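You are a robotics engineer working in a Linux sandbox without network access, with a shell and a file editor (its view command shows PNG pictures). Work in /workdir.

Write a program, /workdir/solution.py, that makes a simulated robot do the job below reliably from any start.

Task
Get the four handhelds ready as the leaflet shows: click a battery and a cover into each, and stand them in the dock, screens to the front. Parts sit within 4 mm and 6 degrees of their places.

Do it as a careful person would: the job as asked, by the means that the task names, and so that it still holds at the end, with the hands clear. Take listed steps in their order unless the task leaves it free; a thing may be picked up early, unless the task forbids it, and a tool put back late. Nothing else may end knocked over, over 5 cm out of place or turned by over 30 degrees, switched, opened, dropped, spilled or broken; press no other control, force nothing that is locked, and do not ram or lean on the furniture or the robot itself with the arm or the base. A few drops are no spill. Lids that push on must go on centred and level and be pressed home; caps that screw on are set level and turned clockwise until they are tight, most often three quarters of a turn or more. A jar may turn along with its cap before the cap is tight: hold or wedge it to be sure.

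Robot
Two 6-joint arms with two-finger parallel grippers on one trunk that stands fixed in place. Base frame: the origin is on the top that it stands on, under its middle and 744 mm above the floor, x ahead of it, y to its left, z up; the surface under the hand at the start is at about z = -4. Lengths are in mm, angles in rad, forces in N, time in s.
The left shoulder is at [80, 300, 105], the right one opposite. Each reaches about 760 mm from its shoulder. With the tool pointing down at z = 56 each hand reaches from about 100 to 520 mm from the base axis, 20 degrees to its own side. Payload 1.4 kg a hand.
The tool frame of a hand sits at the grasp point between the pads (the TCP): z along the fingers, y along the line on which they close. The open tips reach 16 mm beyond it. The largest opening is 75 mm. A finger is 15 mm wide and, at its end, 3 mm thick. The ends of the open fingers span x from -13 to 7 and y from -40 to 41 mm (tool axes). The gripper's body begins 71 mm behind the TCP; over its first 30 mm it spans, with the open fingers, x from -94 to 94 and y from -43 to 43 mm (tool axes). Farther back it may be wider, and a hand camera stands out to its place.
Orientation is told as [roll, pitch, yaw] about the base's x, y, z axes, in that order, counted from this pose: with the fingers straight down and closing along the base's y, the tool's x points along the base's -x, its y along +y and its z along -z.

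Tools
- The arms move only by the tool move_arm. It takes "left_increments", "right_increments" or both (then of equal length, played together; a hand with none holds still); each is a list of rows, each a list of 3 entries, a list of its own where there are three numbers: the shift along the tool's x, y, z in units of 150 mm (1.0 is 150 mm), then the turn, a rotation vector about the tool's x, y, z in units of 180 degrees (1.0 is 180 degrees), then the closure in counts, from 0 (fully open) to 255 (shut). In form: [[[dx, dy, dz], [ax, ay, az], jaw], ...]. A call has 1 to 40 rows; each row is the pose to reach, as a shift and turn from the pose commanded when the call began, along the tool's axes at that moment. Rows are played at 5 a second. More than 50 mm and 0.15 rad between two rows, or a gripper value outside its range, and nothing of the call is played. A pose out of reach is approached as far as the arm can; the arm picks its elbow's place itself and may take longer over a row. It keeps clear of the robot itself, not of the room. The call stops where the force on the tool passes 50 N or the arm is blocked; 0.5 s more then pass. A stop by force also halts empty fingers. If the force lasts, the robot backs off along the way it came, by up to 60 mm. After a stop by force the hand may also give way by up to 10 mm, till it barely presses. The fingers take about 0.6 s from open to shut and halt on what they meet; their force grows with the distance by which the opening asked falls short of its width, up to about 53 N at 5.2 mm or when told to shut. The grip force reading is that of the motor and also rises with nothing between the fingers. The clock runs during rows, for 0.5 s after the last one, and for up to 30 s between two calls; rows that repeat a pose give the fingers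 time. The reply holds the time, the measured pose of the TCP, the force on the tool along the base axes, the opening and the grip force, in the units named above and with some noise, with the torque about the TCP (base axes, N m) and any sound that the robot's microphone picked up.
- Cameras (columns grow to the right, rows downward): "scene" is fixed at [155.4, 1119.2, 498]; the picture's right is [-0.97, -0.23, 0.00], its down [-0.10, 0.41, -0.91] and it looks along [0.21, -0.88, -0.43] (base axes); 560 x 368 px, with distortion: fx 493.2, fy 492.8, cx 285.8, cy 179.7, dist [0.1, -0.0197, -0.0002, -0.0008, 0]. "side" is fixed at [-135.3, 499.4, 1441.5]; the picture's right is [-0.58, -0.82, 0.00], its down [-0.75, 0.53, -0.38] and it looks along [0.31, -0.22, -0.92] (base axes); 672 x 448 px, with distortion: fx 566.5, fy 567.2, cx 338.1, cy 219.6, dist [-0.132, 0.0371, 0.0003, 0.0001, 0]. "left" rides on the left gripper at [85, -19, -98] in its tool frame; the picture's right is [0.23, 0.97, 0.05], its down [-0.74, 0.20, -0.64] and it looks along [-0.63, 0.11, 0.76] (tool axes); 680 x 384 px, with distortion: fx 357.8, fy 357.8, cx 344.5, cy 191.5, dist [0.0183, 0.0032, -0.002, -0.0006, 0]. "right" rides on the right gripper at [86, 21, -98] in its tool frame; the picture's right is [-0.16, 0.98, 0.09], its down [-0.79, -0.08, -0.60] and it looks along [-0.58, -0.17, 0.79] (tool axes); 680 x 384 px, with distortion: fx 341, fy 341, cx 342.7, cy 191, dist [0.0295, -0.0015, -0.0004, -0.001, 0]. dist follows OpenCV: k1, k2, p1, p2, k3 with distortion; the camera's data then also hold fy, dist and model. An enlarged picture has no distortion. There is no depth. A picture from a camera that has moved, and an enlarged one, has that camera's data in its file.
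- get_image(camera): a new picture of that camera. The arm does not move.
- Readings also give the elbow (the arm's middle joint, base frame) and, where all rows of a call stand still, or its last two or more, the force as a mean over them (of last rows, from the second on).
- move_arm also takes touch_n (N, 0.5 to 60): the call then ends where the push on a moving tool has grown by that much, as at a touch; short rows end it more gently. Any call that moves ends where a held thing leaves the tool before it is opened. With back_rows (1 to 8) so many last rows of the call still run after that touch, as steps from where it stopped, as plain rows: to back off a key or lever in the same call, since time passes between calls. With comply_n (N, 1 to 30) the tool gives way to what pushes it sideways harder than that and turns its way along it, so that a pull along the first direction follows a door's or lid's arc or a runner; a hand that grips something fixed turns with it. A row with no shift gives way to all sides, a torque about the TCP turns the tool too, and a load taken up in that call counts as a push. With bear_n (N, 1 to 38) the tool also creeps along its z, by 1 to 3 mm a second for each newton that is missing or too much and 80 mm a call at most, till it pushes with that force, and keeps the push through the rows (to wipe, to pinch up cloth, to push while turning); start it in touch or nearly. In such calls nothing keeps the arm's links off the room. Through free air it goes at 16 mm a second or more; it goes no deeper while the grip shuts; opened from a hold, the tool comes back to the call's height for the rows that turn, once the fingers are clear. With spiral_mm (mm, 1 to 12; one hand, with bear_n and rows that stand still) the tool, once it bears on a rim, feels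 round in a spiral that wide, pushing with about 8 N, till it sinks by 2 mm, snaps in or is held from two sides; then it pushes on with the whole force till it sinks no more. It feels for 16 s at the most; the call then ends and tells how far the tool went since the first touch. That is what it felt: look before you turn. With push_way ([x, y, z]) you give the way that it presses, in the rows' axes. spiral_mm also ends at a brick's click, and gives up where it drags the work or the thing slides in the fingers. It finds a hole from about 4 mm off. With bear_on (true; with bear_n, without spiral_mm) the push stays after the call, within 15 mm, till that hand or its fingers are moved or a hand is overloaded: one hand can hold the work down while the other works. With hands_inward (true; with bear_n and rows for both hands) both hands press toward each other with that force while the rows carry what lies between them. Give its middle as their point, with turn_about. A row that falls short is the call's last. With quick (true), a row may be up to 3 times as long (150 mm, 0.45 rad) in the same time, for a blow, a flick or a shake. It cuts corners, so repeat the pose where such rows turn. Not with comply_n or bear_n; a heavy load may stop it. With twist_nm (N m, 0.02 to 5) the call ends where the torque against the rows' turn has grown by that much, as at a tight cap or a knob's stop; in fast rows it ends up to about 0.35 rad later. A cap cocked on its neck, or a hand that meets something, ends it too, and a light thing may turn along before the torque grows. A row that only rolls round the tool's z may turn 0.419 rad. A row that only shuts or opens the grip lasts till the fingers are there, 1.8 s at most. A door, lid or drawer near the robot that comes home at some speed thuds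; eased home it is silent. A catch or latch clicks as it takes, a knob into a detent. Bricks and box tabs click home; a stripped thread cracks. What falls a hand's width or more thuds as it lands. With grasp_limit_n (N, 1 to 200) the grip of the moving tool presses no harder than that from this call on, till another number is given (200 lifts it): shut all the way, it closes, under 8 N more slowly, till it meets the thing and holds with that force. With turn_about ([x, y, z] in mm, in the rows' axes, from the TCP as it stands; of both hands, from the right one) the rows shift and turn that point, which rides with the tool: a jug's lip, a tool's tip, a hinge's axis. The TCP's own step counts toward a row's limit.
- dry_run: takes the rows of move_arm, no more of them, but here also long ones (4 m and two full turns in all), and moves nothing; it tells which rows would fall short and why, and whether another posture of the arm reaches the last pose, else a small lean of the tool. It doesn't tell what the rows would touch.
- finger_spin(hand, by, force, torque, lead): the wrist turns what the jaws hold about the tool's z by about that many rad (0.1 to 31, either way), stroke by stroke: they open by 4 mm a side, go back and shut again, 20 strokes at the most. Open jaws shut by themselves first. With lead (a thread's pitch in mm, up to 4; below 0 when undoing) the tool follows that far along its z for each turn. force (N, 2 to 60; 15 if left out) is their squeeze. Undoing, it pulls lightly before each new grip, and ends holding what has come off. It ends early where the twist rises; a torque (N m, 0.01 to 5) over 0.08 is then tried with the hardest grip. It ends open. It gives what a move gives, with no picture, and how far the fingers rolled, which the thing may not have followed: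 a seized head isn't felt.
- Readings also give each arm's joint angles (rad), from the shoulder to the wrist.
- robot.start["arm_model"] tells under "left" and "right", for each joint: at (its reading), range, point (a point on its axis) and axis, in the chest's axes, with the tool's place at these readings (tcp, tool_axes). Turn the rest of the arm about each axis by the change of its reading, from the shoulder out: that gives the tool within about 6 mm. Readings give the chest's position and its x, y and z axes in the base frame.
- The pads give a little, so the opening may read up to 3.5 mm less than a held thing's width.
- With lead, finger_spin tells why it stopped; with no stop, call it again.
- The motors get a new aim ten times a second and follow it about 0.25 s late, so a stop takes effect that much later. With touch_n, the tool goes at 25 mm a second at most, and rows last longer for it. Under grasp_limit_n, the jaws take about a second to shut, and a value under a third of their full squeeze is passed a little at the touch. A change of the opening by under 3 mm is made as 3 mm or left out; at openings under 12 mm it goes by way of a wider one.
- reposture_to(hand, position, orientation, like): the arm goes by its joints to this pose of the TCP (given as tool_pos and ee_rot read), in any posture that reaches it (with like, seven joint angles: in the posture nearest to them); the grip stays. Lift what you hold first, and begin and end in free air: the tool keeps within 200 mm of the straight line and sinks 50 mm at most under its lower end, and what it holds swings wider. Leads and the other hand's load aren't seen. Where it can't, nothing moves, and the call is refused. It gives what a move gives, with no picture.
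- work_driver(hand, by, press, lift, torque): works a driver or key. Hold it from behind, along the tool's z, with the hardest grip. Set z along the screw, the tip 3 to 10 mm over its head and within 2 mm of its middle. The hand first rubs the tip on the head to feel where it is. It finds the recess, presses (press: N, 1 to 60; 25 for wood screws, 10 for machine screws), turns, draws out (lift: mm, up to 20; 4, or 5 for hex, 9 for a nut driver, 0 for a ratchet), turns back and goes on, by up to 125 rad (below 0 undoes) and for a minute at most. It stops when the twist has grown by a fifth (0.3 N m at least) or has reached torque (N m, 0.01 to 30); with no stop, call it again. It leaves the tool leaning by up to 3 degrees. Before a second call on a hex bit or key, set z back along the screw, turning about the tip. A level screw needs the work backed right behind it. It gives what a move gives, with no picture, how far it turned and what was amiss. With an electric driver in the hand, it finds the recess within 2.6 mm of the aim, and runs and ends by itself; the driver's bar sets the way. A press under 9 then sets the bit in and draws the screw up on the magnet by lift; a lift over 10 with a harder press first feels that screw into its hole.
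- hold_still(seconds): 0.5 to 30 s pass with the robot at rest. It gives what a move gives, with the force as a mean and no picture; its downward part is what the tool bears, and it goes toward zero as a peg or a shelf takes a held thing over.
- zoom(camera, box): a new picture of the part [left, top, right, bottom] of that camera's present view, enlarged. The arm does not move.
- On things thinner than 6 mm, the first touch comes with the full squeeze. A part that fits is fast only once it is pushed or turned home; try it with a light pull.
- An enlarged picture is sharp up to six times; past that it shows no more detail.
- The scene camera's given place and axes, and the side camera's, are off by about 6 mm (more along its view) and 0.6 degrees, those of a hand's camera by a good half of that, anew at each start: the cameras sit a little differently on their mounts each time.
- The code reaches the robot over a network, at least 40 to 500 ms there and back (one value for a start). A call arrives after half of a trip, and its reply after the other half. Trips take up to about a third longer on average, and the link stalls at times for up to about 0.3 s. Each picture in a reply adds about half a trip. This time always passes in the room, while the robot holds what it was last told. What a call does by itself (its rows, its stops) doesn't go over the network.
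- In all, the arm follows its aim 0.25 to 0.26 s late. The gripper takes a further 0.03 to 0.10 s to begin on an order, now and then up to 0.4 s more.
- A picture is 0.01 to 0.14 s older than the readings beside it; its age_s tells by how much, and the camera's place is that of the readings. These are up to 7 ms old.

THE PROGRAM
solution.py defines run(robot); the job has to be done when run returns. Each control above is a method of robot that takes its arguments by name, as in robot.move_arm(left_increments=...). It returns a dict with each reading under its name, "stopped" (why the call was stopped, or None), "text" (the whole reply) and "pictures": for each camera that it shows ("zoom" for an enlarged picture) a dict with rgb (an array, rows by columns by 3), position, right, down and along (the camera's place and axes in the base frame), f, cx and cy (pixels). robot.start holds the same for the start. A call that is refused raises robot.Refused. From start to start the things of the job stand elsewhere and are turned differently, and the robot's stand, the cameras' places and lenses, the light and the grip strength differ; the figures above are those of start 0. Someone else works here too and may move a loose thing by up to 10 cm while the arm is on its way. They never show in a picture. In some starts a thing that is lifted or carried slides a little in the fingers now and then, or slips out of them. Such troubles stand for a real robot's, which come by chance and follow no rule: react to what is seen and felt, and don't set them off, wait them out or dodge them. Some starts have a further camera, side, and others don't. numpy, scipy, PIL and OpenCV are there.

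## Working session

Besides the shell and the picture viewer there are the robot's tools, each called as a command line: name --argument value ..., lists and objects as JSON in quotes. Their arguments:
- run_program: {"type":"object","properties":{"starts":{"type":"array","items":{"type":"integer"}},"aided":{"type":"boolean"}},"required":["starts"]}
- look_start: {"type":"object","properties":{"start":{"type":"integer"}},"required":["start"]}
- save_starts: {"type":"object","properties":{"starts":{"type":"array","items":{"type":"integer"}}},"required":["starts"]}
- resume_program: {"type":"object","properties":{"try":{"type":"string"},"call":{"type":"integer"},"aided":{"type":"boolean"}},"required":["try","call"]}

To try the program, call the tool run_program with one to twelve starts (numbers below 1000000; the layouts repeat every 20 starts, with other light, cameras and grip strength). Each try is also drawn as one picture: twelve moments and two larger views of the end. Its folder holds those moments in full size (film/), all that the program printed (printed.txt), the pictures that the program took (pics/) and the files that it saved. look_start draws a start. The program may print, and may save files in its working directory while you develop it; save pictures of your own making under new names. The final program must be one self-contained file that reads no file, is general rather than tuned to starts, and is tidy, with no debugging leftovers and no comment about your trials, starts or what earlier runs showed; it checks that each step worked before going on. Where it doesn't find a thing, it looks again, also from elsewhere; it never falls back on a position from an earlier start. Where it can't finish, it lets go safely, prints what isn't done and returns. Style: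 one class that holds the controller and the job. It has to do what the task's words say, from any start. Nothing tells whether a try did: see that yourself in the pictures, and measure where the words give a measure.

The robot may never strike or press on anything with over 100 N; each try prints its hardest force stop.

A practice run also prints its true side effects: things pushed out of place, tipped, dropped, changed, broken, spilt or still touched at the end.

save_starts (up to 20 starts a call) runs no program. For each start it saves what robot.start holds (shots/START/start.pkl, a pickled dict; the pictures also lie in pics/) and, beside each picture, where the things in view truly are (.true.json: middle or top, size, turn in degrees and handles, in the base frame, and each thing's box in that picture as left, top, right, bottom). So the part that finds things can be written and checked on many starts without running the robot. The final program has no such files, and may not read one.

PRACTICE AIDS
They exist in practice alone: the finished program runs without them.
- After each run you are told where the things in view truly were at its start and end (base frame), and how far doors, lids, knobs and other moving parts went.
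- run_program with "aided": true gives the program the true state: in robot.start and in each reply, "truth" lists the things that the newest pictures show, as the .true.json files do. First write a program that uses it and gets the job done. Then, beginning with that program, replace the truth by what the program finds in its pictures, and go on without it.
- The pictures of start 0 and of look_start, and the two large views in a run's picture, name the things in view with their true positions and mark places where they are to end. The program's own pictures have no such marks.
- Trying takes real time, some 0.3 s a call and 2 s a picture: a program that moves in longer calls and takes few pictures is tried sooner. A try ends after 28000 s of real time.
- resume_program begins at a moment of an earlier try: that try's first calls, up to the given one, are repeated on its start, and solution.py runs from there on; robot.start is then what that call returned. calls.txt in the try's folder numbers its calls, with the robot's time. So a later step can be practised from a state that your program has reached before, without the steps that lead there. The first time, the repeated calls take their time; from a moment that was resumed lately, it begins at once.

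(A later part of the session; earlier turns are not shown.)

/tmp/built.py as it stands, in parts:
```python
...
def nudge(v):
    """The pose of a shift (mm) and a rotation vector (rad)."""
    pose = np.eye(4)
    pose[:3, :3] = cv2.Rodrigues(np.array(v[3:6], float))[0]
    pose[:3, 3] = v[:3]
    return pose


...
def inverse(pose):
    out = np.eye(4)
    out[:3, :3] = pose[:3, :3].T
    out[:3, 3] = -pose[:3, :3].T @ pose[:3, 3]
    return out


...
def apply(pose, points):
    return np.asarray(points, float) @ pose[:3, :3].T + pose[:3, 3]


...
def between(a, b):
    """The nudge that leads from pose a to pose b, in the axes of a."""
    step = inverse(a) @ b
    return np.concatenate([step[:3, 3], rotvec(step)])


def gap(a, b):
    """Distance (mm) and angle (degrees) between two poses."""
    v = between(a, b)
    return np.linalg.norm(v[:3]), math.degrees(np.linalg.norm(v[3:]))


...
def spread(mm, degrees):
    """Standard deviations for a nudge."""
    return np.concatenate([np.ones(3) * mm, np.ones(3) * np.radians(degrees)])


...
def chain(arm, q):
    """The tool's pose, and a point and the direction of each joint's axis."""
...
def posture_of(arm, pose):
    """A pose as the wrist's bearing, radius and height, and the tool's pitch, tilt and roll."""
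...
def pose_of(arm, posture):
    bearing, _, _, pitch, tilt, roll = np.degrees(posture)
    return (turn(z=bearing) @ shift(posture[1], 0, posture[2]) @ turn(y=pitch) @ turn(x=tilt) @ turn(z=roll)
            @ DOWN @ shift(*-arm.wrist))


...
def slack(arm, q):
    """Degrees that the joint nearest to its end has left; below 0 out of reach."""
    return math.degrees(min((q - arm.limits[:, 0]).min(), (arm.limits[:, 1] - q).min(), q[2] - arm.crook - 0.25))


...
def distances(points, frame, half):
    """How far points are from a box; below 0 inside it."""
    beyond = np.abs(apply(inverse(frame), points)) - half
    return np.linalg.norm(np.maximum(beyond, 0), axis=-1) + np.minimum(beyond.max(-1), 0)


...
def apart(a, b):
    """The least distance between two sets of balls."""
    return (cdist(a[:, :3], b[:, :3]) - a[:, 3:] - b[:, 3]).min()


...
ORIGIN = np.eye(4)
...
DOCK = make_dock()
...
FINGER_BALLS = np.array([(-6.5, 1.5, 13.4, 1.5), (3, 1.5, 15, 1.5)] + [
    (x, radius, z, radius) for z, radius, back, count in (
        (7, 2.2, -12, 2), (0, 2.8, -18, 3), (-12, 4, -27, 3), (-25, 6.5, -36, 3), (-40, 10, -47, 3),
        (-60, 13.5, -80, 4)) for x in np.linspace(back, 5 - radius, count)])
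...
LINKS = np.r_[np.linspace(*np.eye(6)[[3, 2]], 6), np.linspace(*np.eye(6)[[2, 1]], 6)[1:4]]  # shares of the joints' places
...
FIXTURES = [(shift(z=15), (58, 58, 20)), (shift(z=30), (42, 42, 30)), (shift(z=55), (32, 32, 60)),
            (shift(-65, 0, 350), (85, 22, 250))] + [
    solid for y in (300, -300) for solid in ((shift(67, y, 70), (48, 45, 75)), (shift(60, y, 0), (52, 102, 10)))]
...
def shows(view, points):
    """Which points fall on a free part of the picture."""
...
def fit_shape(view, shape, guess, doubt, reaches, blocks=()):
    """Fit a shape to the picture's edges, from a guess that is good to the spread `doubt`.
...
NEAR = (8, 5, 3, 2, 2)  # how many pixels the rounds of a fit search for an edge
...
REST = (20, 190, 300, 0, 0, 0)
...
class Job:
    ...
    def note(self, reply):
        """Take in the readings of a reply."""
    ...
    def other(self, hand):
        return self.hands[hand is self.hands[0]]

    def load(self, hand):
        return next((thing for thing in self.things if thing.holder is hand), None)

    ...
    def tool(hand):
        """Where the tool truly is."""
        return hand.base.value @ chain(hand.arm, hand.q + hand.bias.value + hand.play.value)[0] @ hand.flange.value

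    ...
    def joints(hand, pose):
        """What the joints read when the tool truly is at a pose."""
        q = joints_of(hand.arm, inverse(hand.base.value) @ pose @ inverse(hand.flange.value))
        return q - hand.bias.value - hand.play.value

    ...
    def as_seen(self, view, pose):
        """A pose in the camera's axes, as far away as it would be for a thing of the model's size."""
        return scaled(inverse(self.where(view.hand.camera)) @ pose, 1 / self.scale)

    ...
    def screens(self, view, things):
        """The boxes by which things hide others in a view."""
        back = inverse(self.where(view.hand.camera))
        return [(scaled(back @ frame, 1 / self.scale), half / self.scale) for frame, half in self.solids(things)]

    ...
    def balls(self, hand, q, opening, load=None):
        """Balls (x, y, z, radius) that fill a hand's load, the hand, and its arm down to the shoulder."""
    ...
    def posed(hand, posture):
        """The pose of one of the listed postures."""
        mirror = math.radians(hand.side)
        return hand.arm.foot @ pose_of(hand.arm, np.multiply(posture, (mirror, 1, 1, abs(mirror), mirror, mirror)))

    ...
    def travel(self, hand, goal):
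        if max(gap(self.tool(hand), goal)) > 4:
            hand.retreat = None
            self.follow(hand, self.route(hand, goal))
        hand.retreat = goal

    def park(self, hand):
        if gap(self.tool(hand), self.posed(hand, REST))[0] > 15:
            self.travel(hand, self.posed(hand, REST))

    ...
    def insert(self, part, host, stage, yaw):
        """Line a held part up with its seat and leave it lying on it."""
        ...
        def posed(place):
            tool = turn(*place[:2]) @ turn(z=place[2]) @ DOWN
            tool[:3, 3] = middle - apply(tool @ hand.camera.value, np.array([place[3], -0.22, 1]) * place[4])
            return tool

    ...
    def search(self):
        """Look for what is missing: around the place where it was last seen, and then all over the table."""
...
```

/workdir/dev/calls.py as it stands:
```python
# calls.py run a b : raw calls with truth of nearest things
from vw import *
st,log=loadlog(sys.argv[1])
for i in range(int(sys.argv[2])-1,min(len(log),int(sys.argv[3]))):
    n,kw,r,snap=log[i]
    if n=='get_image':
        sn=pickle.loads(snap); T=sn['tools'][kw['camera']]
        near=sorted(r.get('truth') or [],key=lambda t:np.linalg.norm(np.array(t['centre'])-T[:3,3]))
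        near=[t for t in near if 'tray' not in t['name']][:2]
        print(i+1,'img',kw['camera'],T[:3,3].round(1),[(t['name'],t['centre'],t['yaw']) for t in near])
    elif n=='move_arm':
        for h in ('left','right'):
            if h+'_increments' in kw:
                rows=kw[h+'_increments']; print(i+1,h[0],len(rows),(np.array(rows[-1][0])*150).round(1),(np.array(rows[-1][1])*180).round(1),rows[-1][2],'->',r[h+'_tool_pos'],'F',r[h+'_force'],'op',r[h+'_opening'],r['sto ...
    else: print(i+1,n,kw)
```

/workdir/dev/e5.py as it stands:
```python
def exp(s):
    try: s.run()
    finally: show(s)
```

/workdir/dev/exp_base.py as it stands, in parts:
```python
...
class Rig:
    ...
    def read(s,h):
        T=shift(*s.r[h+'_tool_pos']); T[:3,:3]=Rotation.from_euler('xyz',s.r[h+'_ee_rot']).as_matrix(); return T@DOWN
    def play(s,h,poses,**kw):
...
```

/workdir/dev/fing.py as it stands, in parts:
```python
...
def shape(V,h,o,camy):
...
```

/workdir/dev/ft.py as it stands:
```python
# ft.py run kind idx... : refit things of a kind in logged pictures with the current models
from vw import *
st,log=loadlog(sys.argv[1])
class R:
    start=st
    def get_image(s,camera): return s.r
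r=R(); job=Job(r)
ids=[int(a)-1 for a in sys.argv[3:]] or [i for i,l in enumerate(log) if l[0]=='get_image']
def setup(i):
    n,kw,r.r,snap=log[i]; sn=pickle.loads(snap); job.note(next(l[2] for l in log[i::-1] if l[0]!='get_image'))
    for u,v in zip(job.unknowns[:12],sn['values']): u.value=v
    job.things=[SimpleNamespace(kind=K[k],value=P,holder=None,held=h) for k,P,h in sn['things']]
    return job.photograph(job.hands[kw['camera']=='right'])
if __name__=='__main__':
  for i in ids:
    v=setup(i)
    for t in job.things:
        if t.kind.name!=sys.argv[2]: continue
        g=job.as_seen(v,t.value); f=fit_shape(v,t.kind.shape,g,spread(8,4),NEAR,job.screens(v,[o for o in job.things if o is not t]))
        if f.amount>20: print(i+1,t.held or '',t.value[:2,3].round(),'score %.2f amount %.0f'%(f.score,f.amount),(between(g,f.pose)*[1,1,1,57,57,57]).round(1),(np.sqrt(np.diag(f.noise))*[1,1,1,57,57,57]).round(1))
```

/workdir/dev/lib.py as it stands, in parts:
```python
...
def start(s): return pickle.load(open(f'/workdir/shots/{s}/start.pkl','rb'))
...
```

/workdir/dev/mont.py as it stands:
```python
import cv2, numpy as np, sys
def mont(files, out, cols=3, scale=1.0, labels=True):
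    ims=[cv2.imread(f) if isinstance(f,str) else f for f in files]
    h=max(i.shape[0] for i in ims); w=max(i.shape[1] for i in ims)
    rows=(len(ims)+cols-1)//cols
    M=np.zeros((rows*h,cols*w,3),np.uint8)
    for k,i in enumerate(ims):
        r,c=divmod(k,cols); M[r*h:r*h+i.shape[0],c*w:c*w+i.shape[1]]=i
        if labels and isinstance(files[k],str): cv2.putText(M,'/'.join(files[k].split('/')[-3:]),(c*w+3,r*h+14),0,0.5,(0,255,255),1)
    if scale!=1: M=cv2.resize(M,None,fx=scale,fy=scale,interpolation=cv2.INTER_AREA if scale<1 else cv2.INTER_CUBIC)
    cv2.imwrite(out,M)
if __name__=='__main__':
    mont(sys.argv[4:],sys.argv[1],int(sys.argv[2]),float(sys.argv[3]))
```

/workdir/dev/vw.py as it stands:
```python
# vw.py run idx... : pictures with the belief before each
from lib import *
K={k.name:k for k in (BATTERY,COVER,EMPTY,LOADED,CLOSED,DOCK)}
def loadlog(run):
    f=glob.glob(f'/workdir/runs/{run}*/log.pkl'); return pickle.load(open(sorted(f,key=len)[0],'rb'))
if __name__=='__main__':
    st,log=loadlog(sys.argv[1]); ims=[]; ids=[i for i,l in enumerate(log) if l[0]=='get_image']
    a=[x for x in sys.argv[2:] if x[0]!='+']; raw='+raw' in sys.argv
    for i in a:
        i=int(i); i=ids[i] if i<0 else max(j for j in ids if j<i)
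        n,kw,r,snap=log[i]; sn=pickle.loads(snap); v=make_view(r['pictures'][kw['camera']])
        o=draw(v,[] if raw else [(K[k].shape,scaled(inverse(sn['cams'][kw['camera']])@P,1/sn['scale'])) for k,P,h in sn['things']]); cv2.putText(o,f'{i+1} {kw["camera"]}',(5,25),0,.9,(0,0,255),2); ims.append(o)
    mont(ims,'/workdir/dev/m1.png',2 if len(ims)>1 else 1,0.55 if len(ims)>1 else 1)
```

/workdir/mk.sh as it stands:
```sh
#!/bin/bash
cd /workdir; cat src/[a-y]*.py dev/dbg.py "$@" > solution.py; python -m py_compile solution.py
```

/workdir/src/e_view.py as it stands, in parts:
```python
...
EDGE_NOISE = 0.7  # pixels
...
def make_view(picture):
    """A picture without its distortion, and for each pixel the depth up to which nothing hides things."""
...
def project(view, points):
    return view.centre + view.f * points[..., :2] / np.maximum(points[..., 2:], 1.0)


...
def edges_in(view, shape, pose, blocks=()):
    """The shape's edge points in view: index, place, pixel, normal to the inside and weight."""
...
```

View /workdir/dev/m1.png

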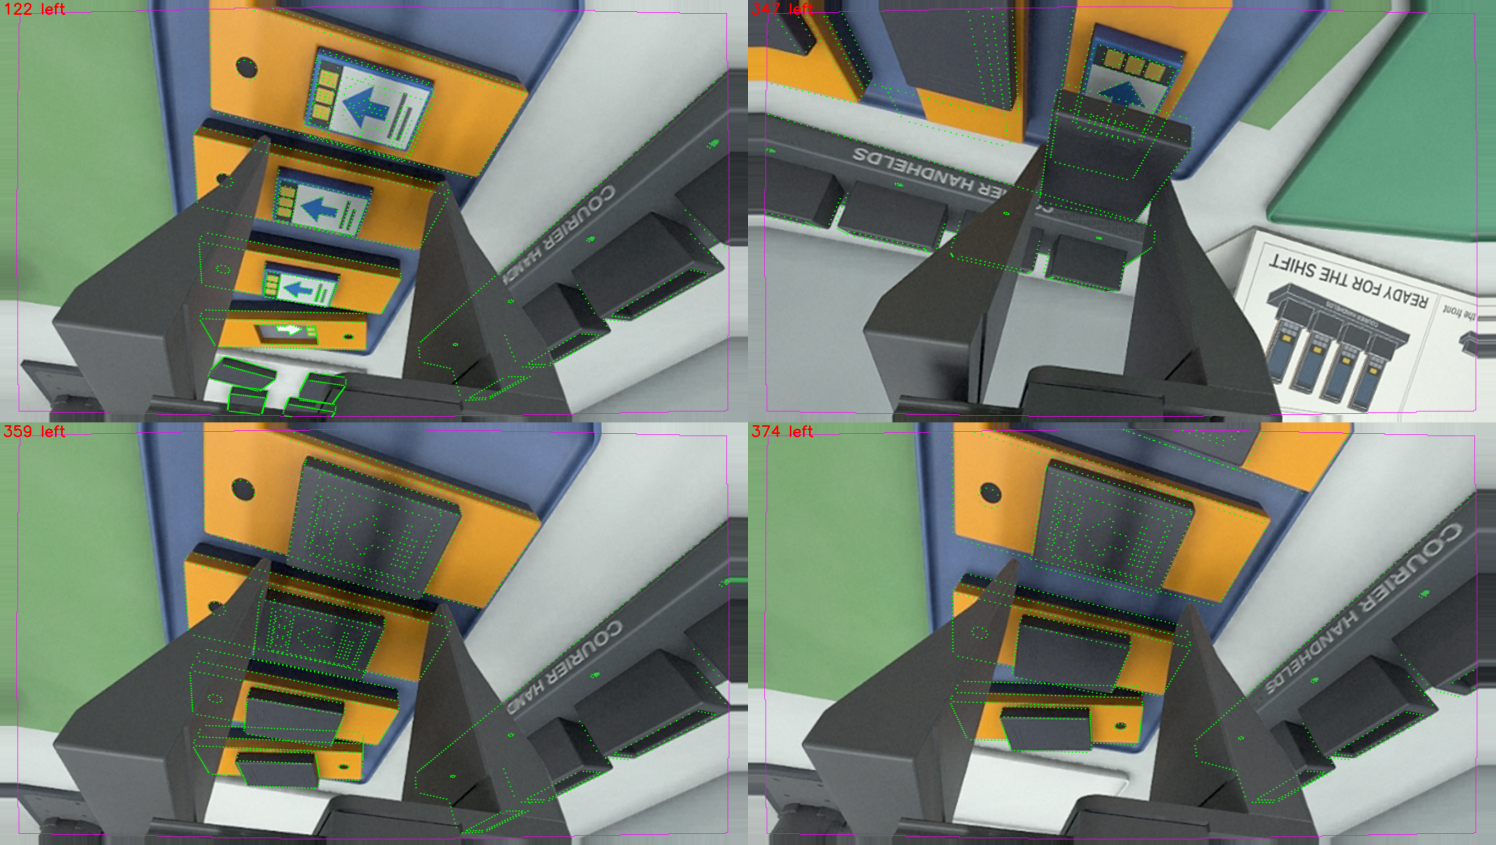

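```bash
cd /workdir/dev && export OMP_NUM_THREADS=1 OPENBLAS_NUM_THREADS=1 && free -g | head -2 && cat > mkbench.py <<'EOF'
import sys; run=sys.argv[1]; stepn=int(sys.argv[2]); lim=int(sys.argv[3]); sys.argv=['',run,'cover']
from ft import *
out=[]
for i in [i for i in ids if 36<i<lim][::stepn]:
    v=setup(i); S=[]
    for t in job.things:
        g=job.as_seen(v,t.value); sh=t.kind.shape
        if shows(v,apply(g,sh.point)).mean()<0.15 or np.linalg.norm(g[:3,3])>(260 if t.kind is not DOCK else 400): continue
        sc=job.screens(v,[o for o in job.things if o is not t])
        fs=[fit_shape(v,sh,g,d,r,sc) for d in (spread(8,4),spread(2,0.1)) for r in ((3,2,2),NEAR)]
        f=max(fs,key=merit)
        if f.amount<40 or f.score<0.62: continue
        f=fit_shape(v,sh,f.pose,spread(8,4),(2,2),sc)
        if gap(g,f.pose)[0]<3 and gap(g,f.pose)[1]<2.5: S.append((t.kind.name,f.pose,f.score,sc,t.held))
    if S: out.append((run,i+1,log[i][2]['pictures'][log[i][1]['camera']],v.free.astype(np.float16),S))
pickle.dump(out,open(f'/workdir/surveys/bench_{run}.pk','wb')); print(run,len(out),sum(len(o[4]) for o in out))
EOF
sed -i "s/^K={k.name:k for k in (BATTERY,COVER,EMPTY,LOADED,CLOSED,DOCK)}/K={k.name:k for k in (BATTERY,COVER,EMPTY,LOADED,CLOSED,DOCK)}; K['empty handheld']=EMPTY/" vw.py
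(python mkbench.py 017_start1 3 9999; python mkbench.py 017_start15 2 130;  python mkbench.py 015 3 9999 ) & (python mkbench.py 017_start13 3 9999; python mkbench.py 014 4 9999); wait
python - <<'EOF'
import pickle,glob,os
for d in sorted(glob.glob('/workdir/runs/0*')):
    f=d+'/log.pkl'
    if not os.path.exists(f): continue
    try:
        st,log=pickle.load(open(f,'rb'))
        ids=[i for i,l in enumerate(log) if l[0]=='get_image']
        print(os.path.basename(d),len(log),''.join(l[1].get('camera','')[:1] or '.' for l in log[:38]))
        if len(ids)>=16 and len(log[0])==4: pickle.dump((st,[l[:3] for l in log[:40]]),open('/workdir/surveys/'+os.path.basename(d)+'.pkl','wb'))
    except Exception as e: print(d,'skip')
EOF
ls /workdir/surveys
```

```text
               total        used        free      shared  buff/cache   available
Mem:               3           0           3           0           0           3
017_start1 44 110
017_start13 46 139
017_start15 13 45
014 22 59
015 22 61
/workdir/runs/004_start3 skip
/workdir/runs/005_start11 skip
/workdir/runs/006_start0 skip
/workdir/runs/006_start14 skip
/workdir/runs/006_start19 skip
/workdir/runs/006_start4 skip
/workdir/runs/006_start5 skip
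/workdir/runs/006_start9 skip
008_start3 111 .l.l.l.l.l.l.l.l.r.r.r.r.r.r.r.r..l...
009_start3 36 .l.l.l.l.l.l.l.l.l.r.r.r.r.r.r.r.r.r
010_start3 72 .l.l.l.l.l.l.l.l.l.r.r.r.r.r.r.r.r.r..
011_start3 60 .l.l.l.l.l.l.l.l.l.r.r.r.r.r.r.r.r.r..
012_start3 178 .l.l.l.l.l.l.l.l.l.r.r.r.r.r.r.r.r.r..
013_start3 122 .l.l.l.l.l.l.l.l.l.r.r.r.r.r.r.r.r.r..
014_start3 472 .l.l.l.l.l.l.l.l.l.r.r.r.r.r.r.r.r.r..
015_start3 314 .l.l.l.l.l.l.l.l.l.r.r.r.r.r.r.r.r.r..
016_start1 2 .l
016_start13 2 .l
016_start15 2 .l
016_start6 2 .l
017_start1 572 .l.l.l.l.l.l.l.l.l.r.r.r.r.r.r.r.r.r..
017_start13 484 .l.l.l.l.l.l.l.l.l.r.r.r.r.r.r.r.r.r..
017_start15 337 .l.l.l.l.l.l.l.l.l.r.r.r.r.r.r.r.r.r..
017_start6 1653 .l.l.l.l.l.l.l.l.l.r.r.r.r.r.r.r.r.r..
008_start3.pkl
009_start3.pkl
010_start3.pkl
011_start3.pkl
012_start3.pkl
013_start3.pkl
014_start3.pkl
015_start3.pkl
017_start1.pkl
017_start13.pkl
017_start15.pkl
017_start6.pkl
bench_014.pk
bench_015.pk
bench_017_start1.pk
bench_017_start13.pk
bench_017_start15.pk
```

```bash
cd /workdir/dev && export OMP_NUM_THREADS=1 OPENBLAS_NUM_THREADS=1 && rm /workdir/surveys/00[89]* /workdir/surveys/01[0-3]* && cp ../src/e_view.py ../old/e_view_v1.py && cat > newfit.py <<'EOF'
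def match_edges(view, tint, pixel, normal, reach):
    """For each edge point, how far along its normal the picture has its strongest such edges, and how strong."""
    steps = np.arange(-2 * reach - 4, 2 * reach + 5) / 2
    line = pixel[:, None] + steps[:, None] * normal[:, None]
    side = 1.2 * normal[:, None, ::-1] * (1, -1)
    colour = sum(cv2.remap(view.colour, (line + k * side).astype(np.float32), None, cv2.INTER_LINEAR,
                           borderMode=cv2.BORDER_REPLICATE) for k in (-1, 0, 1)) / 3
    slope = ndimage.correlate1d(np.einsum("ijk,ik->ij", colour, tint), [-0.3, -0.45, 0, 0.45, 0.3], axis=1)
    before, here, after = slope[:, 2:-4], slope[:, 3:-3], slope[:, 4:-2]
    strength = np.maximum(here, 0) * (here >= before) * (here > after)
    offset = steps[3:-3] + np.clip(0.25 * (before - after) / np.minimum(before - 2 * here + after, -1e-6), -0.25, 0.25)
    best = np.arange(len(pixel)), np.argsort(-strength, axis=1)[:, :2 + reach // 5].T
    return offset[best], strength[best]


def fit_shape(view, shape, guess, doubt, reaches, blocks=()):
    """Fit a shape to the picture's edges, from a guess that is good to the spread `doubt`. Each round
    lets a swarm of starts settle on the edges within its reach (pixels), and goes on from the best.

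    Gives the pose, its covariance, the amount of edges in view, the amount found (support),
    their ratio (score) and the points found."""
    pose, prior = guess, np.diag(1 / doubt ** 2)
    for reach in reaches:
        index, point, pixel, normal, weight = edges_in(view, shape, pose, blocks)
        if len(index) < 12:
            return SimpleNamespace(pose=guess, amount=0.0, support=0.0, score=0.0)
        offset, strength = match_edges(view, shape.tint[index], pixel, normal, reach)
        trust = np.clip((strength - 1.5) / 4, 0, 1)
        worth = trust * (strength + P['a']) / (strength + P['b'])
        pull = view.f / point[:, 2:] * np.c_[normal, -(normal * point[:, :2] / point[:, 2:]).sum(1)]
        rows = np.c_[pull @ pose[:3, :3], np.cross(point - pose[:3, 3], pull) @ pose[:3, :3]]
        back, steps = between(pose, guess), SWARM[:1 if reach < 3 else P['k'] * reach] * doubt
        steps *= min(1.0, P['s'] * reach / np.linalg.norm(rows * doubt, axis=1).mean())
        for width in np.geomspace(max(1.0, P['w'] * reach), 0.7, 3 + min(reach // 2, P['n'])):
            miss = offset - (steps @ rows.T)[:, None]
            share = worth / (1 + (miss / width) ** 2) ** 2
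            share *= weight / np.maximum(share.sum(1, keepdims=True), 1) / EDGE_NOISE ** 2
            information = rows.T @ (share.sum(1)[:, :, None] * rows) + prior
            steps = np.linalg.solve(information, ((share * offset).sum(1) @ rows + prior @ back)[:, :, None])[:, :, 0]
        miss = offset - (steps @ rows.T)[:, None]
        best = ((worth * np.exp(-miss ** 2)).max(1) @ weight - P['p'] * (((steps - back) / doubt) ** 2).sum(1)).argmax()
        pose = pose @ nudge(steps[best])
    support = weight * (trust * (np.abs(miss[best]) < 1) * (strength > P['d'] * strength[0])).max(0)
    return SimpleNamespace(pose=pose, noise=np.linalg.inv(information[best]), amount=weight.sum(), support=support.sum(),
                           score=support.sum() / weight.sum(), points=point[support > 0.9 * weight])


SWARM = np.random.default_rng(0).normal(size=(200, 6)) * (np.arange(200) * 0.382 % 1)[:, None]
P=dict(a=4,b=14,k=4,s=0.8,w=0.3,n=4,p=0.5,d=0.6)
EOF
cat > bench.py <<'EOF'
from vw import *
OLD={}; exec(''.join(open(f).read() for f in sorted(glob.glob('/workdir/src/[a-d]*.py')))+open('/workdir/old/e_view_v1.py').read(),OLD)
if os.path.exists('newfit.py'): exec(open('newfit.py').read())
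DATA=[o for f in sorted(glob.glob('/workdir/surveys/bench_*.pk')) for o in pickle.load(open(f,'rb'))]
VIEWS=[]
for o in DATA:
    v=make_view(o[2]); v.free=o[3].astype(np.float32); VIEWS.append(v)
def old(v,sh,g,sc):
    f=OLD['fit_shape'](v,sh,g,spread(8,4),(8,5,3,2,2),sc)
    if f.score<.88: f=max(f,OLD['fit_shape'](v,sh,g,spread(8,4),(16,12,8,6,4,3,2,2),sc),key=merit)
    return f
def bench(name,fn,levels=((1,.5),(2.5,1.5),(5,3)),verbose=False):
    rng=np.random.default_rng(1); R={}; t0=time.time(); n=0
    for o,v in zip(DATA,VIEWS):
        for k,T,s,sc,held in o[4]:
            sh=K[k].shape; idx,Pt,px,nr,w=edges_in(v,sh,T,sc)
            for l,(mm,dg) in enumerate(levels):
                d=rng.normal(size=6)*spread(mm,dg)*([1,1,.6,.5,.5,1] if k!='dock' else [1,1,.6,.2,.2,.2])
                f=fn(v,sh,T@nudge(d),sc); n+=1
                e=np.abs(((project(v,apply(f.pose@inverse(T),Pt))-px)*nr).sum(1))
                ok=np.sqrt((e**2@w)/w.sum())<.6; R.setdefault(k,[[] for _ in levels])[l].append(ok)
                if verbose and not ok and l==0: print(o[0],o[1],k,'ref %.2f got %.2f amount %.0f'%(s,f.score,f.amount),(between(T,f.pose)*[1,1,1,57,57,57]).round(1))
    print('%-22s'%name,'%.0f ms'%((time.time()-t0)/n*1e3),'all',[round(100*np.mean(sum((R[k][l] for k in R),[]))) for l in range(len(levels))],*[(k[:1]+k[13:14]+k[-7:-4]+':'+'/'.join(str(round(100*np.mean(x))) for x in R[k])) for k in sorted(R)],flush=True)
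if __name__=='__main__':
    bench('old',old)
    for r in ((10,4,2,2),(16,6,2,2),(20,10,4,2,2)): bench(str(r),lambda v,sh,g,sc:fit_shape(v,sh,g,spread(8,4),r,sc))
EOF
python bench.py
```

```text
old                    17 ms all [99, 97, 78] bbat:100/98/67 cc:100/93/69 d:100/96/87 h bat:97/97/80 h h c:99/97/78 hobat:98/97/82
(10, 4, 2, 2)          14 ms all [99, 95, 70] bbat:100/91/58 cc:100/91/56 d:100/100/87 h bat:100/99/71 h h c:95/91/64 hobat:100/94/72
(16, 6, 2, 2)          19 ms all [99, 99, 86] bbat:100/100/77 cc:100/100/82 d:99/100/91 h bat:100/100/88 h h c:95/95/83 hobat:100/100/92
(20, 10, 4, 2, 2)      29 ms all [99, 99, 91] bbat:100/100/88 cc:100/100/87 d:99/99/95 h bat:100/100/92 h h c:94/97/86 hobat:100/100/97
```

```bash
cd /workdir/dev && export OMP_NUM_THREADS=1 OPENBLAS_NUM_THREADS=1 && cat > /tmp/b1.py <<'EOF'
import sys; sys.path.insert(0,'/workdir/dev')
from bench import *
fn=lambda v,sh,g,sc:fit_shape(v,sh,g,spread(8,4),(20,10,4,2,2),sc)
if sys.argv[1]=='0': bench('base',fn,verbose=True)
for k,val in [[('s',1.3),('w',.2),('w',.45),('n',7)],[('k',8),('p',.15),('a',1),('a',10),('b',25)]][int(sys.argv[1])]:
    o=P[k]; P[k]=val; bench(f'{k}={val}',fn); P[k]=o
EOF
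python /tmp/b1.py 0 > /tmp/a.txt & python /tmp/b1.py 1 > /tmp/b.txt; wait; cat /tmp/a.txt /tmp/b.txt
```

```text
014 179 dock ref 0.69 got 0.64 amount 176 [ 0.5  3.  -6.1  1.5  0.7  0.3]
015 136 handheld with cover ref 0.91 got 0.75 amount 86 [ 2.5  2.3  2.2  0.2 -0.5 -0.2]
015 163 handheld with cover ref 0.98 got 0.92 amount 52 [-0.4 -1.6  0.6  1.8 -0.3  1.8]
017_start1 493 handheld with cover ref 0.85 got 0.78 amount 157 [ 0.2 -1.  -1.6 -1.  -0.3 -0.3]
017_start13 252 handheld with cover ref 0.77 got 0.74 amount 143 [ 0.1 -0.9 -0.8 -0.3 -0.3  0.5]
017_start13 261 handheld with cover ref 0.95 got 0.78 amount 52 [-2.6  2.9  2.1  0.2  0.3  0.5]
base                   27 ms all [99, 99, 91] bbat:100/100/88 cc:100/100/87 d:99/99/95 h bat:100/100/92 h h c:94/97/86 hobat:100/100/97
s=1.3                  26 ms all [99, 99, 92] bbat:100/100/89 cc:100/100/87 d:99/99/95 h bat:100/100/92 h h c:95/98/87 hobat:100/100/97
w=0.2                  25 ms all [99, 99, 91] bbat:100/100/86 cc:100/100/87 d:100/100/95 h bat:100/100/92 h h c:95/95/86 hobat:100/100/97
w=0.45                 25 ms all [99, 99, 91] bbat:100/100/89 cc:100/100/87 d:99/99/94 h bat:100/100/89 h h c:95/98/87 hobat:100/100/97
n=7                    30 ms all [99, 99, 92] bbat:100/100/91 cc:100/100/87 d:99/99/95 h bat:100/100/91 h h c:94/97/88 hobat:100/100/97
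k=8                    42 ms all [99, 99, 92] bbat:100/100/91 cc:100/100/87 d:99/99/95 h bat:100/100/95 h h c:95/95/86 hobat:100/100/97
p=0.15                 26 ms all [98, 99, 90] bbat:100/100/88 cc:100/98/87 d:99/99/95 h bat:100/100/89 h h c:93/95/86 hobat:100/100/95
a=1                    25 ms all [98, 98, 91] bbat:100/100/88 cc:100/98/84 d:99/99/94 h bat:100/100/92 h h c:93/94/87 hobat:100/100/97
a=10                   26 ms all [100, 99, 92] bbat:100/100/88 cc:100/100/87 d:100/100/96 h bat:100/100/92 h h c:98/97/91 hobat:100/100/97
b=25                   26 ms all [99, 99, 91] bbat:100/100/88 cc:100/98/87 d:99/99/94 h bat:100/100/92 h h c:94/95/88 hobat:100/100/97
```

```bash
cd /workdir/dev && export OMP_NUM_THREADS=1 OPENBLAS_NUM_THREADS=1 && cat > /tmp/b1.py <<'EOF'
import sys; sys.path.insert(0,'/workdir/dev')
from bench import *
def two(n,f,th=.9):
    def fn(v,sh,g,sc):
        a=fit_shape(v,sh,g,spread(8,4),n,sc)
        return a if a.score>th else max(a,fit_shape(v,sh,g,spread(8,4),f,sc),key=merit)
    return fn
P['s']=1.3; P['a']=[10,14][int(sys.argv[1])]
for n,f in (((4,2,2),(20,10,4,2,2)),((6,2,2),(20,10,4,2,2)),((5,2,2),(24,16,8,3,2,2))): bench(f'a{P["a"]} {n[0]} {f[0]}',two(n,f))
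EOF
python /tmp/b1.py 0 > /tmp/a.txt & python /tmp/b1.py 1 > /tmp/b.txt; wait; cat /tmp/a.txt /tmp/b.txt
```

```text
a10 4 20               22 ms all [100, 100, 92] bbat:100/100/88 cc:98/100/84 d:100/100/96 h bat:100/100/92 h h c:99/98/91 hobat:100/100/97
a10 6 20               21 ms all [100, 99, 92] bbat:100/100/88 cc:100/100/84 d:100/100/95 h bat:100/100/92 h h c:99/97/91 hobat:100/100/97
a10 5 24               28 ms all [100, 99, 96] bbat:100/100/95 cc:100/98/96 d:100/100/95 h bat:100/100/96 h h c:99/97/94 hobat:100/100/98
a14 4 20               22 ms all [100, 100, 92] bbat:100/100/88 cc:98/100/84 d:100/100/96 h bat:100/100/92 h h c:99/98/91 hobat:100/100/97
a14 6 20               22 ms all [100, 99, 92] bbat:100/100/88 cc:100/100/84 d:100/100/95 h bat:100/100/92 h h c:99/97/91 hobat:100/100/97
a14 5 24               28 ms all [100, 99, 96] bbat:100/100/95 cc:100/98/93 d:100/100/98 h bat:100/100/95 h h c:99/97/94 hobat:100/100/98
```

```bash
cd /workdir/dev && export OMP_NUM_THREADS=1 OPENBLAS_NUM_THREADS=1 && cat > near.py <<'EOF'
import sys; a=sys.argv[1:]; sys.argv=['',a[0],'cover']
from ft import *
for i in map(int,a[1:]):
    setup(max(j for j in ids if j<i)); job.note(log[i-1][2]); h=job.hands['right_increments' in log[i-1][1]]; o=job.other(h)
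    for mode in ('believed','read'):
        if mode=='read':
            for x in job.hands: x.base.value=x.arm.foot; x.bias.value=x.play.value=np.zeros(6); x.flange.value=ORIGIN
        B=job.balls(h,h.q,h.opening); D=np.array([distances(B[:,:3],f,hf)-B[:,3] for f,hf in FIXTURES]); k=np.unravel_index(D.argmin(),D.shape); O=job.balls(o,o.q,o.opening)
        E=cdist(B[:,:3],O[:,:3])-B[:,3:]-O[:,3]; e=np.unravel_index(E.argmin(),E.shape)
        print(i,mode,job.tool(h)[:3,3].round(),np.degrees(h.q).round(),'fixture %.0f'%D.min(),int(k[0]),int(k[1])-len(B),B[k[1]].round(),'self %.0f'%apart(B[:-len(LINKS)],B[-3:]),'other %.0f'%E.min(),int(e[0])-len(B),int(e[1])-len(B))
EOF
python near.py 017_start15 122 124 126 128; python near.py 017_start1 485 488; python calls.py 017_start15 122 131 | cut -c1-170
```

```text
122 believed [197. 339.  74.] [   1.  -33.  140.   74.   91. -100.] fixture 7 4 -1 [ 24. 298. 191.  39.] self 79 other 504 -5 -4
122 read [193. 345.  73.] [   1.  -33.  140.   74.   91. -100.] fixture 6 4 -30 [135. 273. 132.  14.] self 78 other 506 -6 -4
124 believed [195. 339.  72.] [   1.  -34.  141.   74.   92. -100.] fixture 7 4 -1 [ 23. 298. 191.  39.] self 78 other 504 -6 -4
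124 read [191. 345.  71.] [   1.  -34.  141.   74.   92. -100.] fixture 4 4 -30 [132. 273. 130.  14.] self 77 other 506 -6 -4
126 believed [195. 339.  72.] [   1.  -34.  141.   74.   92. -100.] fixture 7 4 -1 [ 23. 298. 191.  39.] self 78 other 504 -6 -4
126 read [191. 345.  71.] [   1.  -34.  141.   74.   92. -100.] fixture 4 4 -30 [132. 273. 130.  14.] self 77 other 506 -6 -4
128 believed [195. 338.  72.] [   1.  -34.  141.   74.   92. -100.] fixture 6 4 -1 [ 22. 298. 190.  39.] self 78 other 504 -6 -4
128 read [191. 345.  71.] [   1.  -34.  141.   74.   92. -100.] fixture 4 4 -30 [132. 273. 130.  14.] self 77 other 506 -6 -4
485 believed [466.  39. 127.] [ 47.  39.  58.  49. 124.  43.] fixture 6 6 -1 [ 116. -238.  187.   39.] self 237 other 47 -10 -50
485 read [479.  43. 132.] [ 47.  39.  58.  49. 124.  43.] fixture 7 6 -1 [ 119. -237.  187.   39.] self 240 other 46 -10 -50
488 believed [459.  42. 134.] [ 48.  37.  59.  49. 125.  44.] fixture 8 6 -1 [ 113. -239.  189.   39.] self 236 other 43 -10 -50
488 read [473.  46. 141.] [ 48.  37.  59.  49. 125.  44.] fixture 8 6 -1 [ 117. -238.  189.   39.] self 240 other 41 -10 -50
122 l 17 [ -0.1 352.2  19.7] [ -0.1   1.9 112.2] 44 -> [192.9, 344.8, 73.2] F [1.1, -1.4, 0.6] op 62.2  
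123 img left [197.2 339.   73.9] [('battery', [188.0, 344.0, 9.0], 78.0), ('battery', [231.0, 180.0, 24.0], 98.0)]
124 l 3 [ 0.2 -4.9 34. ] [0.5 0.4 1.4] 44 -> [190.7, 344.7, 71.3] F [2.0, -0.3, 1.5] op 62.2  
125 l 3 [ 0.6 -2.7 32.1] [0.4 0.1 1. ] 44 -> [190.7, 344.7, 71.3] F [0.4, 0.1, 1.9] op 62.2  
126 l 3 [ 0.6 -2.7 32.1] [0.4 0.1 1. ] 44 -> [190.7, 344.7, 71.3] F [1.2, 0.1, 1.1] op 62.2  
127 img left [195.2 338.3  72.4] [('battery', [188.0, 344.0, 9.0], 78.0), ('battery', [231.0, 180.0, 24.0], 98.0)]
128 l 4 [-0.  -2.2 47. ] [0.4 0.1 1.2] 44 -> [190.7, 344.7, 71.3] F [1.7, 0.0, 1.3] op 62.2  
129 l 4 [-0.  -2.2 47. ] [0.4 0.1 1.2] 44 -> [190.7, 344.7, 71.3] F [1.9, 0.5, 1.3] op 62.2  
130 l 4 [-0.  -2.2 47. ] [0.4 0.1 1.2] 44 -> [190.7, 344.7, 71.3] F [1.3, 0.2, 0.6] op 62.2  
131 l 2 [0. 0. 0.] [0. 0. 0.] 255 -> [190.9, 345.0, 70.9] F [0.4, 0.5, 0.6] op 0.0  
```

```bash
cd /workdir && cat > dev/e7.py <<'EOF'
def exp(s):
    L,R=s.hands; rng=np.random.default_rng(0); out=[]
    s.park(L); s.park(R)
    def clear(pose):
        q=s.joints(L,pose); B=s.balls(L,q,75)
        return slack(L.arm,q),min((distances(B[:-3,:3],f,h)-B[:-3,3]).min() for f,h in FIXTURES),apart(B,O),(B[:,2]-B[:,3]).min()
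    for k,(post,n) in enumerate([(REST,130),((-35,300,200,0,-60,0),70),((-45,380,280,-20,0,40),70),((-50,300,150,-60,-20,0),70)]):
        s.travel(R,s.posed(R,post)); O=s.balls(R,R.q,75); done=0
        a=posture_of(L.arm,inverse(L.arm.foot)@s.tool(L))
        for _ in range(20000):
            if done>=n: break
            b=np.array([rng.uniform(-1.7,1),rng.uniform(80,260),rng.uniform(175,260),rng.uniform(-.3,.3),rng.uniform(-.3,.3),rng.uniform(-2.7,2.7)]) if k==0 else np.array([rng.uniform(-1.4,0),rng.uniform(150,480),rng.uniform(100,380),rng.uniform(-1.2,.3),rng.uniform(-1.3,1.3),rng.uniform(-2.7,2.7)])
            P=lambda t:L.arm.foot@pose_of(L.arm,a+(b-a)*t); j=1 if k==0 else 2
            c=clear(P(1))
            if c[0]<3 or c[j]>0 or c[3]<0: continue
            ts=np.linspace(0,1,41); C=np.array([clear(P(t)) for t in ts]); i1=np.argmax(C[:,j]<0); i0=max(0,np.argmax(C[:,j]<(45 if k==0 else 80))-1)
            if C[:i1+1,0].min()<3 or C[:i1+1,3].min()<0: continue
            poses=[P(t) for t in np.r_[np.linspace(0,ts[i0],11)[1:],np.linspace(ts[i0],min(1,ts[i1]+.03),31)[1:]]]; here=s.tool(L)
            rows=[[(v[:3]/150).tolist(),(v[3:]/np.pi).tolist(),0] for v in (between(here,p) for p in poses)]
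            try: txt=s.robot.r.dry_run(left_increments=rows)['text']
            except s.robot.Refused as e: txt='REFUSED '+str(e)
            out.append((k,R.q,[s.joints(L,p) for p in poses],txt)); done+=1
    pickle.dump(out,open('dry.pkl','wb')); print(len(out)); print(out[0][3][:400]); print(out[-1][3][:400])
EOF
./mk.sh dev/e7.py
```

```text
(no output)
```

run_program --starts '[3]' --aided true

```text
start 3: the program ran to its end; ended at 101 s after 345 calls; force stops 0; side effects: handheld is still touched; picture: runs/018_start3/film.png
truly, at the start (base frame, mm): charging dock middle [457.0, 53.0, 22.0], turned -89.0 degrees; handheld middle [273.0, 197.0, 6.0], turned -99.0 degrees; handheld middle [271.0, 121.0, 6.0], turned 80.0 degrees; handheld middle [273.0, 28.0, 6.0], turned 85.0 degrees; handheld middle [266.0, -49.0, 6.0], turned 91.0 degrees; battery middle [233.0, 393.0, 2.0], turned 104.0 degrees; battery cover middle [251.0, -210.0, 1.0], turned 74.0 degrees; battery middle [234.0, 321.0, 2.0], turned 96.0 degrees; battery cover middle [257.0, -299.0, 1.0], turned 53.0 degrees; battery middle [339.0, 380.0, 2.0], turned 61.0 degrees; battery cover middle [340.0, -215.0, 1.0], turned 90.0 degrees; battery middle [321.0, 310.0, 2.0], turned 96.0 degrees; battery cover middle [365.0, -294.0, 1.0], turned -150.0 degrees; cover tray middle [299.0, -254.0, -4.0], turned -85.0 degrees; battery tray middle [282.0, 353.0, -4.0], turned -95.0 degrees; leaflet middle [529.0, 472.0, 127.0], turned -85.0 degrees
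truly, at the end (base frame, mm): charging dock middle [457.0, 53.0, 22.0], turned -89.0 degrees; handheld middle [273.0, 198.0, 6.0], turned -99.0 degrees; handheld middle [271.0, 121.0, 6.0], turned 80.0 degrees; handheld middle [273.0, 32.0, 6.0], turned 88.0 degrees; handheld middle [266.0, -28.0, 6.0], turned 94.0 degrees; battery middle [233.0, 393.0, 2.0], turned 104.0 degrees; battery cover middle [251.0, -210.0, 1.0], turned 74.0 degrees; battery middle [234.0, 321.0, 2.0], turned 96.0 degrees; battery cover middle [257.0, -299.0, 1.0], turned 53.0 degrees; battery middle [339.0, 380.0, 2.0], turned 61.0 degrees; battery cover middle [340.0, -215.0, 1.0], turned 90.0 degrees; battery middle [321.0, 310.0, 2.0], turned 96.0 degrees; battery cover middle [365.0, -294.0, 1.0], turned -150.0 degrees; handheld tray middle [264.0, 73.0, -4.0], turned -89.0 degrees; battery tray middle [282.0, 353.0, -4.0], turned -95.0 degrees; green plug middle [83.0, 607.0, -4.0], turned -114.0 degrees
   #5 r F [ 0.3 -3.9 31.1] z 57.4 op 75.0
340
left hand would fall short: row 32, 33, 34, 35, 36, 37, 38, 39, 40 (row 32: the arm would meet the robot's body; short by 4.0 mm and 0.017 rad; no clear posture reaches the last pose from here; it does with the tool turned by [-0.175, 0.192, 0.035] rad about the base axes)
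every row is in reach
```

```bash
cd /workdir/dev && export OMP_NUM_THREADS=1 OPENBLAS_NUM_THREADS=1 && cat > dry.py <<'EOF'
from lib import *
import re,collections
out=pickle.load(open('/workdir/runs/018_start3/dry.pkl','rb'))
s=Job(SimpleNamespace(start=start(3))); L,R=s.hands
print(collections.Counter((o[0],(re.findall(r'\(row \d+: ([^;]*)',o[3])+[o[3][:40]])[0]) for o in out))
n=len(s.balls(L,L.q,75)); nf=len(FINGER_BALLS)
names=['f%d'%b[2] for b in FINGER_BALLS]*2+['palm']*9+['m120','m150','m185','br','br','br','cam','wrist']+['fore%d'%i for i in range(6)]+['up']*3
S=[]
for k,qr,Q,txt in out:
    m=re.search(r'\(row (\d+): ([^;]*); short by ([\d.]+) mm',txt)
    S.append((k,qr,Q,int(m[1])-1 if m else None,m[2] if m else ''))
if __name__=='__main__':
  G=collections.defaultdict(list)
  for k,qr,Q,i,why in S:
    if i is None or i<10: continue
    B=s.balls(L,Q[i-1],75); O=s.balls(R,qr,75)
    if 'body' in why:
        D=np.array([distances(B[:-3,:3],f,h)-B[:-3,3] for f,h in FIXTURES]); a,b=np.unravel_index(D.argmin(),D.shape); G['fix%d'%a,names[b]].append(round(D.min()))
    elif 'other' in why:
        E=cdist(B[:,:3],O[:,:3])-B[:,3:]-O[:,3]; a,b=np.unravel_index(E.argmin(),E.shape); G[tuple(sorted((names[a],names[b])))].append(round(E.min()))
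  for g in sorted(G): print(g,sorted(G[g]))
EOF
python dry.py
```

```text
Counter({(0, "the arm would meet the robot's body"): 81, (3, 'every row is in reach'): 60, (0, 'every row is in reach'): 44, (2, 'every row is in reach'): 42, (1, 'every row is in reach'): 41, (1, 'the arm would meet the other arm'): 29, (2, 'the arm would meet the other arm'): 28, (3, 'the arm would meet the other arm'): 10, (0, 'joint 6 at its end (1 is at the shoulder)'): 5})
('br', 'f-60') [-1]
('cam', 'f-60') [-12, 5]
('cam', 'fore0') [-9, 7, 17]
('cam', 'palm') [-9]
('cam', 'wrist') [18]
('f-12', 'f-60') [-9]
('f-25', 'f-60') [11]
('f-40', 'f-60') [-2, 21]
('f-40', 'wrist') [1, 14]
('f-60', 'f-60') [-15, -12, -9, -7, -1, 7, 11, 14]
('f-60', 'f0') [-9, 6]
('f-60', 'm120') [-7, -3, -2]
('f-60', 'm150') [0, 3]
('f-60', 'm185') [-3, 32]
('f-60', 'palm') [-10, -2, -2, 6, 12, 14, 24, 40]
('f-60', 'wrist') [-2, -1, -1, 1, 3, 3, 6, 12, 54]
('f15', 'm120') [-1]
('f15', 'palm') [6, 11, 20, 24, 34]
('f15', 'wrist') [41, 50]
('fix2', 'palm') [-8]
('fix4', 'cam') [-3, -2, -1, 0, 0, 1, 4, 4, 4, 6, 9, 9, 10, 10, 11, 11, 11, 11, 12, 12, 13, 13, 14, 14, 16, 16, 17, 19, 20, 22, 26]
('fix4', 'f-40') [0, 0, 1, 1, 2, 3, 6, 7, 8, 9, 11, 14]
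('fix4', 'f-60') [-1, -1, -1, 0, 0, 1, 1, 3, 4, 4, 5, 6, 6, 6, 7, 8, 8, 12, 14, 15, 17]
('fix4', 'f15') [0, 7, 9, 10, 10, 12, 12, 13, 14, 15, 30, 33]
('fix4', 'f7') [0, 2, 8, 13]
('fore0', 'wrist') [8, 13]
('m185', 'palm') [29]
('palm', 'palm') [-21]
('palm', 'wrist') [-13, -7, 7, 15]
('wrist', 'wrist') [-6, 16, 25]
```

```bash
cd /workdir/dev && export OMP_NUM_THREADS=1 OPENBLAS_NUM_THREADS=1 && cat > /tmp/d2.py <<'EOF'
import sys; sys.path.insert(0,'/workdir/dev')
from dry import *
print(L.arm.points.round(),L.arm.foot[:3,3],L.arm.wrist)
def pts(h,q):
    pose,p,a=chain(h.arm,q); T=h.arm.foot@pose; p=apply(h.arm.foot,p)
    return dict(tip=apply(T,[(0,0,z) for z in (10,0,-20)]),fing=apply(T,[(0,0,z) for z in (-30,-50,-70)]),palm=apply(T,[(0,0,z) for z in (-80,-100,-120,-140)]),w=np.r_[np.linspace(apply(T,h.arm.wrist),p[4],3),np.linspace(p[4],p[3],4)],fore=np.linspace(p[3],p[2],12),up=np.linspace(p[2],p[1],12),cam=apply(T@h.camera.value,[(0,0,0)]))
rows=[]
for k,qr,Q,i,why in S:
    if i is None or i<10 or 'other' not in why: continue
    a,b=pts(L,Q[i-1]),pts(R,qr); D={(x,y):cdist(a[x],b[y]).min() for x in a for y in b}
    m=sorted(D,key=D.get); m2=[x for x in m if 'cam' not in x]
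    B=s.balls(L,Q[i-1],75); O=s.balls(R,qr,75)
    rows.append((round(D[m2[0]]),m2[0],round(D[m[0]]),m[0],round(apart(B,O)),k))
for r in sorted(rows)[::2]: print(r)
ok=[]
for k,qr,Q,i,why in S:
    if i is None and k:
        a,b=pts(L,Q[-1]),pts(R,qr); D={(x,y):cdist(a[x],b[y]).min() for x in a for y in b if 'cam' not in (x,y)}; m=min(D,key=D.get); ok.append((round(D[m]),m))
print(sorted(ok)[:15])
EOF
python /tmp/d2.py
```

```text
Counter({(0, "the arm would meet the robot's body"): 81, (3, 'every row is in reach'): 60, (0, 'every row is in reach'): 44, (2, 'every row is in reach'): 42, (1, 'every row is in reach'): 41, (1, 'the arm would meet the other arm'): 29, (2, 'the arm would meet the other arm'): 28, (3, 'the arm would meet the other arm'): 10, (0, 'joint 6 at its end (1 is at the shoulder)'): 5})
[[  0.   0.  64.]
 [ 20.  -0. 105.]
 [ 20.  -0. 369.]
 [265.   0. 429.]
 [305.   0. 355.]
 [265.   0. 320.]] [ 59.9 299.9   0. ] [ -44.01    0.   -166.27]
(45, ('tip', 'w'), 45, ('tip', 'w'), -1, 1)
(66, ('tip', 'w'), 66, ('tip', 'w'), 20, 1)
(77, ('tip', 'w'), 77, ('tip', 'w'), -9, 3)
(83, ('w', 'w'), 83, ('w', 'w'), -1, 3)
(84, ('tip', 'w'), 84, ('tip', 'w'), 41, 1)
(87, ('w', 'w'), 79, ('cam', 'tip'), -6, 2)
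(89, ('tip', 'w'), 89, ('tip', 'w'), 24, 3)
(90, ('w', 'w'), 90, ('w', 'w'), -10, 1)
(92, ('fing', 'w'), 54, ('cam', 'w'), -9, 1)
(92, ('w', 'w'), 92, ('w', 'w'), -2, 2)
(93, ('w', 'w'), 70, ('tip', 'cam'), -1, 2)
(94, ('w', 'w'), 94, ('w', 'w'), -12, 2)
(95, ('w', 'w'), 95, ('w', 'w'), 29, 1)
(97, ('w', 'w'), 97, ('w', 'w'), 16, 2)
(98, ('w', 'w'), 92, ('cam', 'tip'), 7, 3)
(99, ('w', 'w'), 99, ('w', 'w'), -21, 1)
(101, ('w', 'w'), 101, ('w', 'w'), 13, 1)
(103, ('w', 'w'), 103, ('w', 'w'), 6, 2)
(104, ('w', 'w'), 104, ('w', 'w'), 15, 2)
(108, ('w', 'fing'), 108, ('w', 'fing'), -13, 3)
(112, ('palm', 'tip'), 107, ('cam', 'tip'), 3, 1)
(112, ('w', 'w'), 112, ('w', 'w'), 11, 2)
(113, ('fing', 'tip'), 113, ('fing', 'tip'), -1, 2)
(113, ('w', 'w'), 113, ('w', 'w'), 7, 2)
(114, ('tip', 'fing'), 114, ('tip', 'fing'), -9, 2)
(114, ('w', 'w'), 114, ('w', 'w'), -2, 2)
(115, ('w', 'w'), 115, ('w', 'w'), 0, 2)
(121, ('w', 'fing'), 121, ('w', 'fing'), -1, 2)
(121, ('w', 'w'), 121, ('w', 'w'), -3, 1)
(129, ('w', 'w'), 129, ('w', 'w'), 6, 2)
(141, ('tip', 'tip'), 141, ('tip', 'tip'), -7, 1)
(151, ('palm', 'w'), 151, ('palm', 'w'), 11, 2)
(152, ('w', 'w'), 152, ('w', 'w'), 54, 1)
(164, ('fing', 'w'), 164, ('fing', 'w'), 40, 1)
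[(8, ('tip', 'tip')), (13, ('tip', 'tip')), (17, ('tip', 'tip')), (24, ('tip', 'tip')), (25, ('tip', 'tip')), (27, ('tip', 'tip')), (28, ('tip', 'fing')), (30, ('tip', 'tip')), (31, ('tip', 'tip')), (35, ('tip', 'palm')), (36, ('tip', 'tip')), (39, ('tip', 'fing')), (40, ('tip', 'tip')), (44, ('tip', 'tip')), (44, ('tip', 'tip'))]
```

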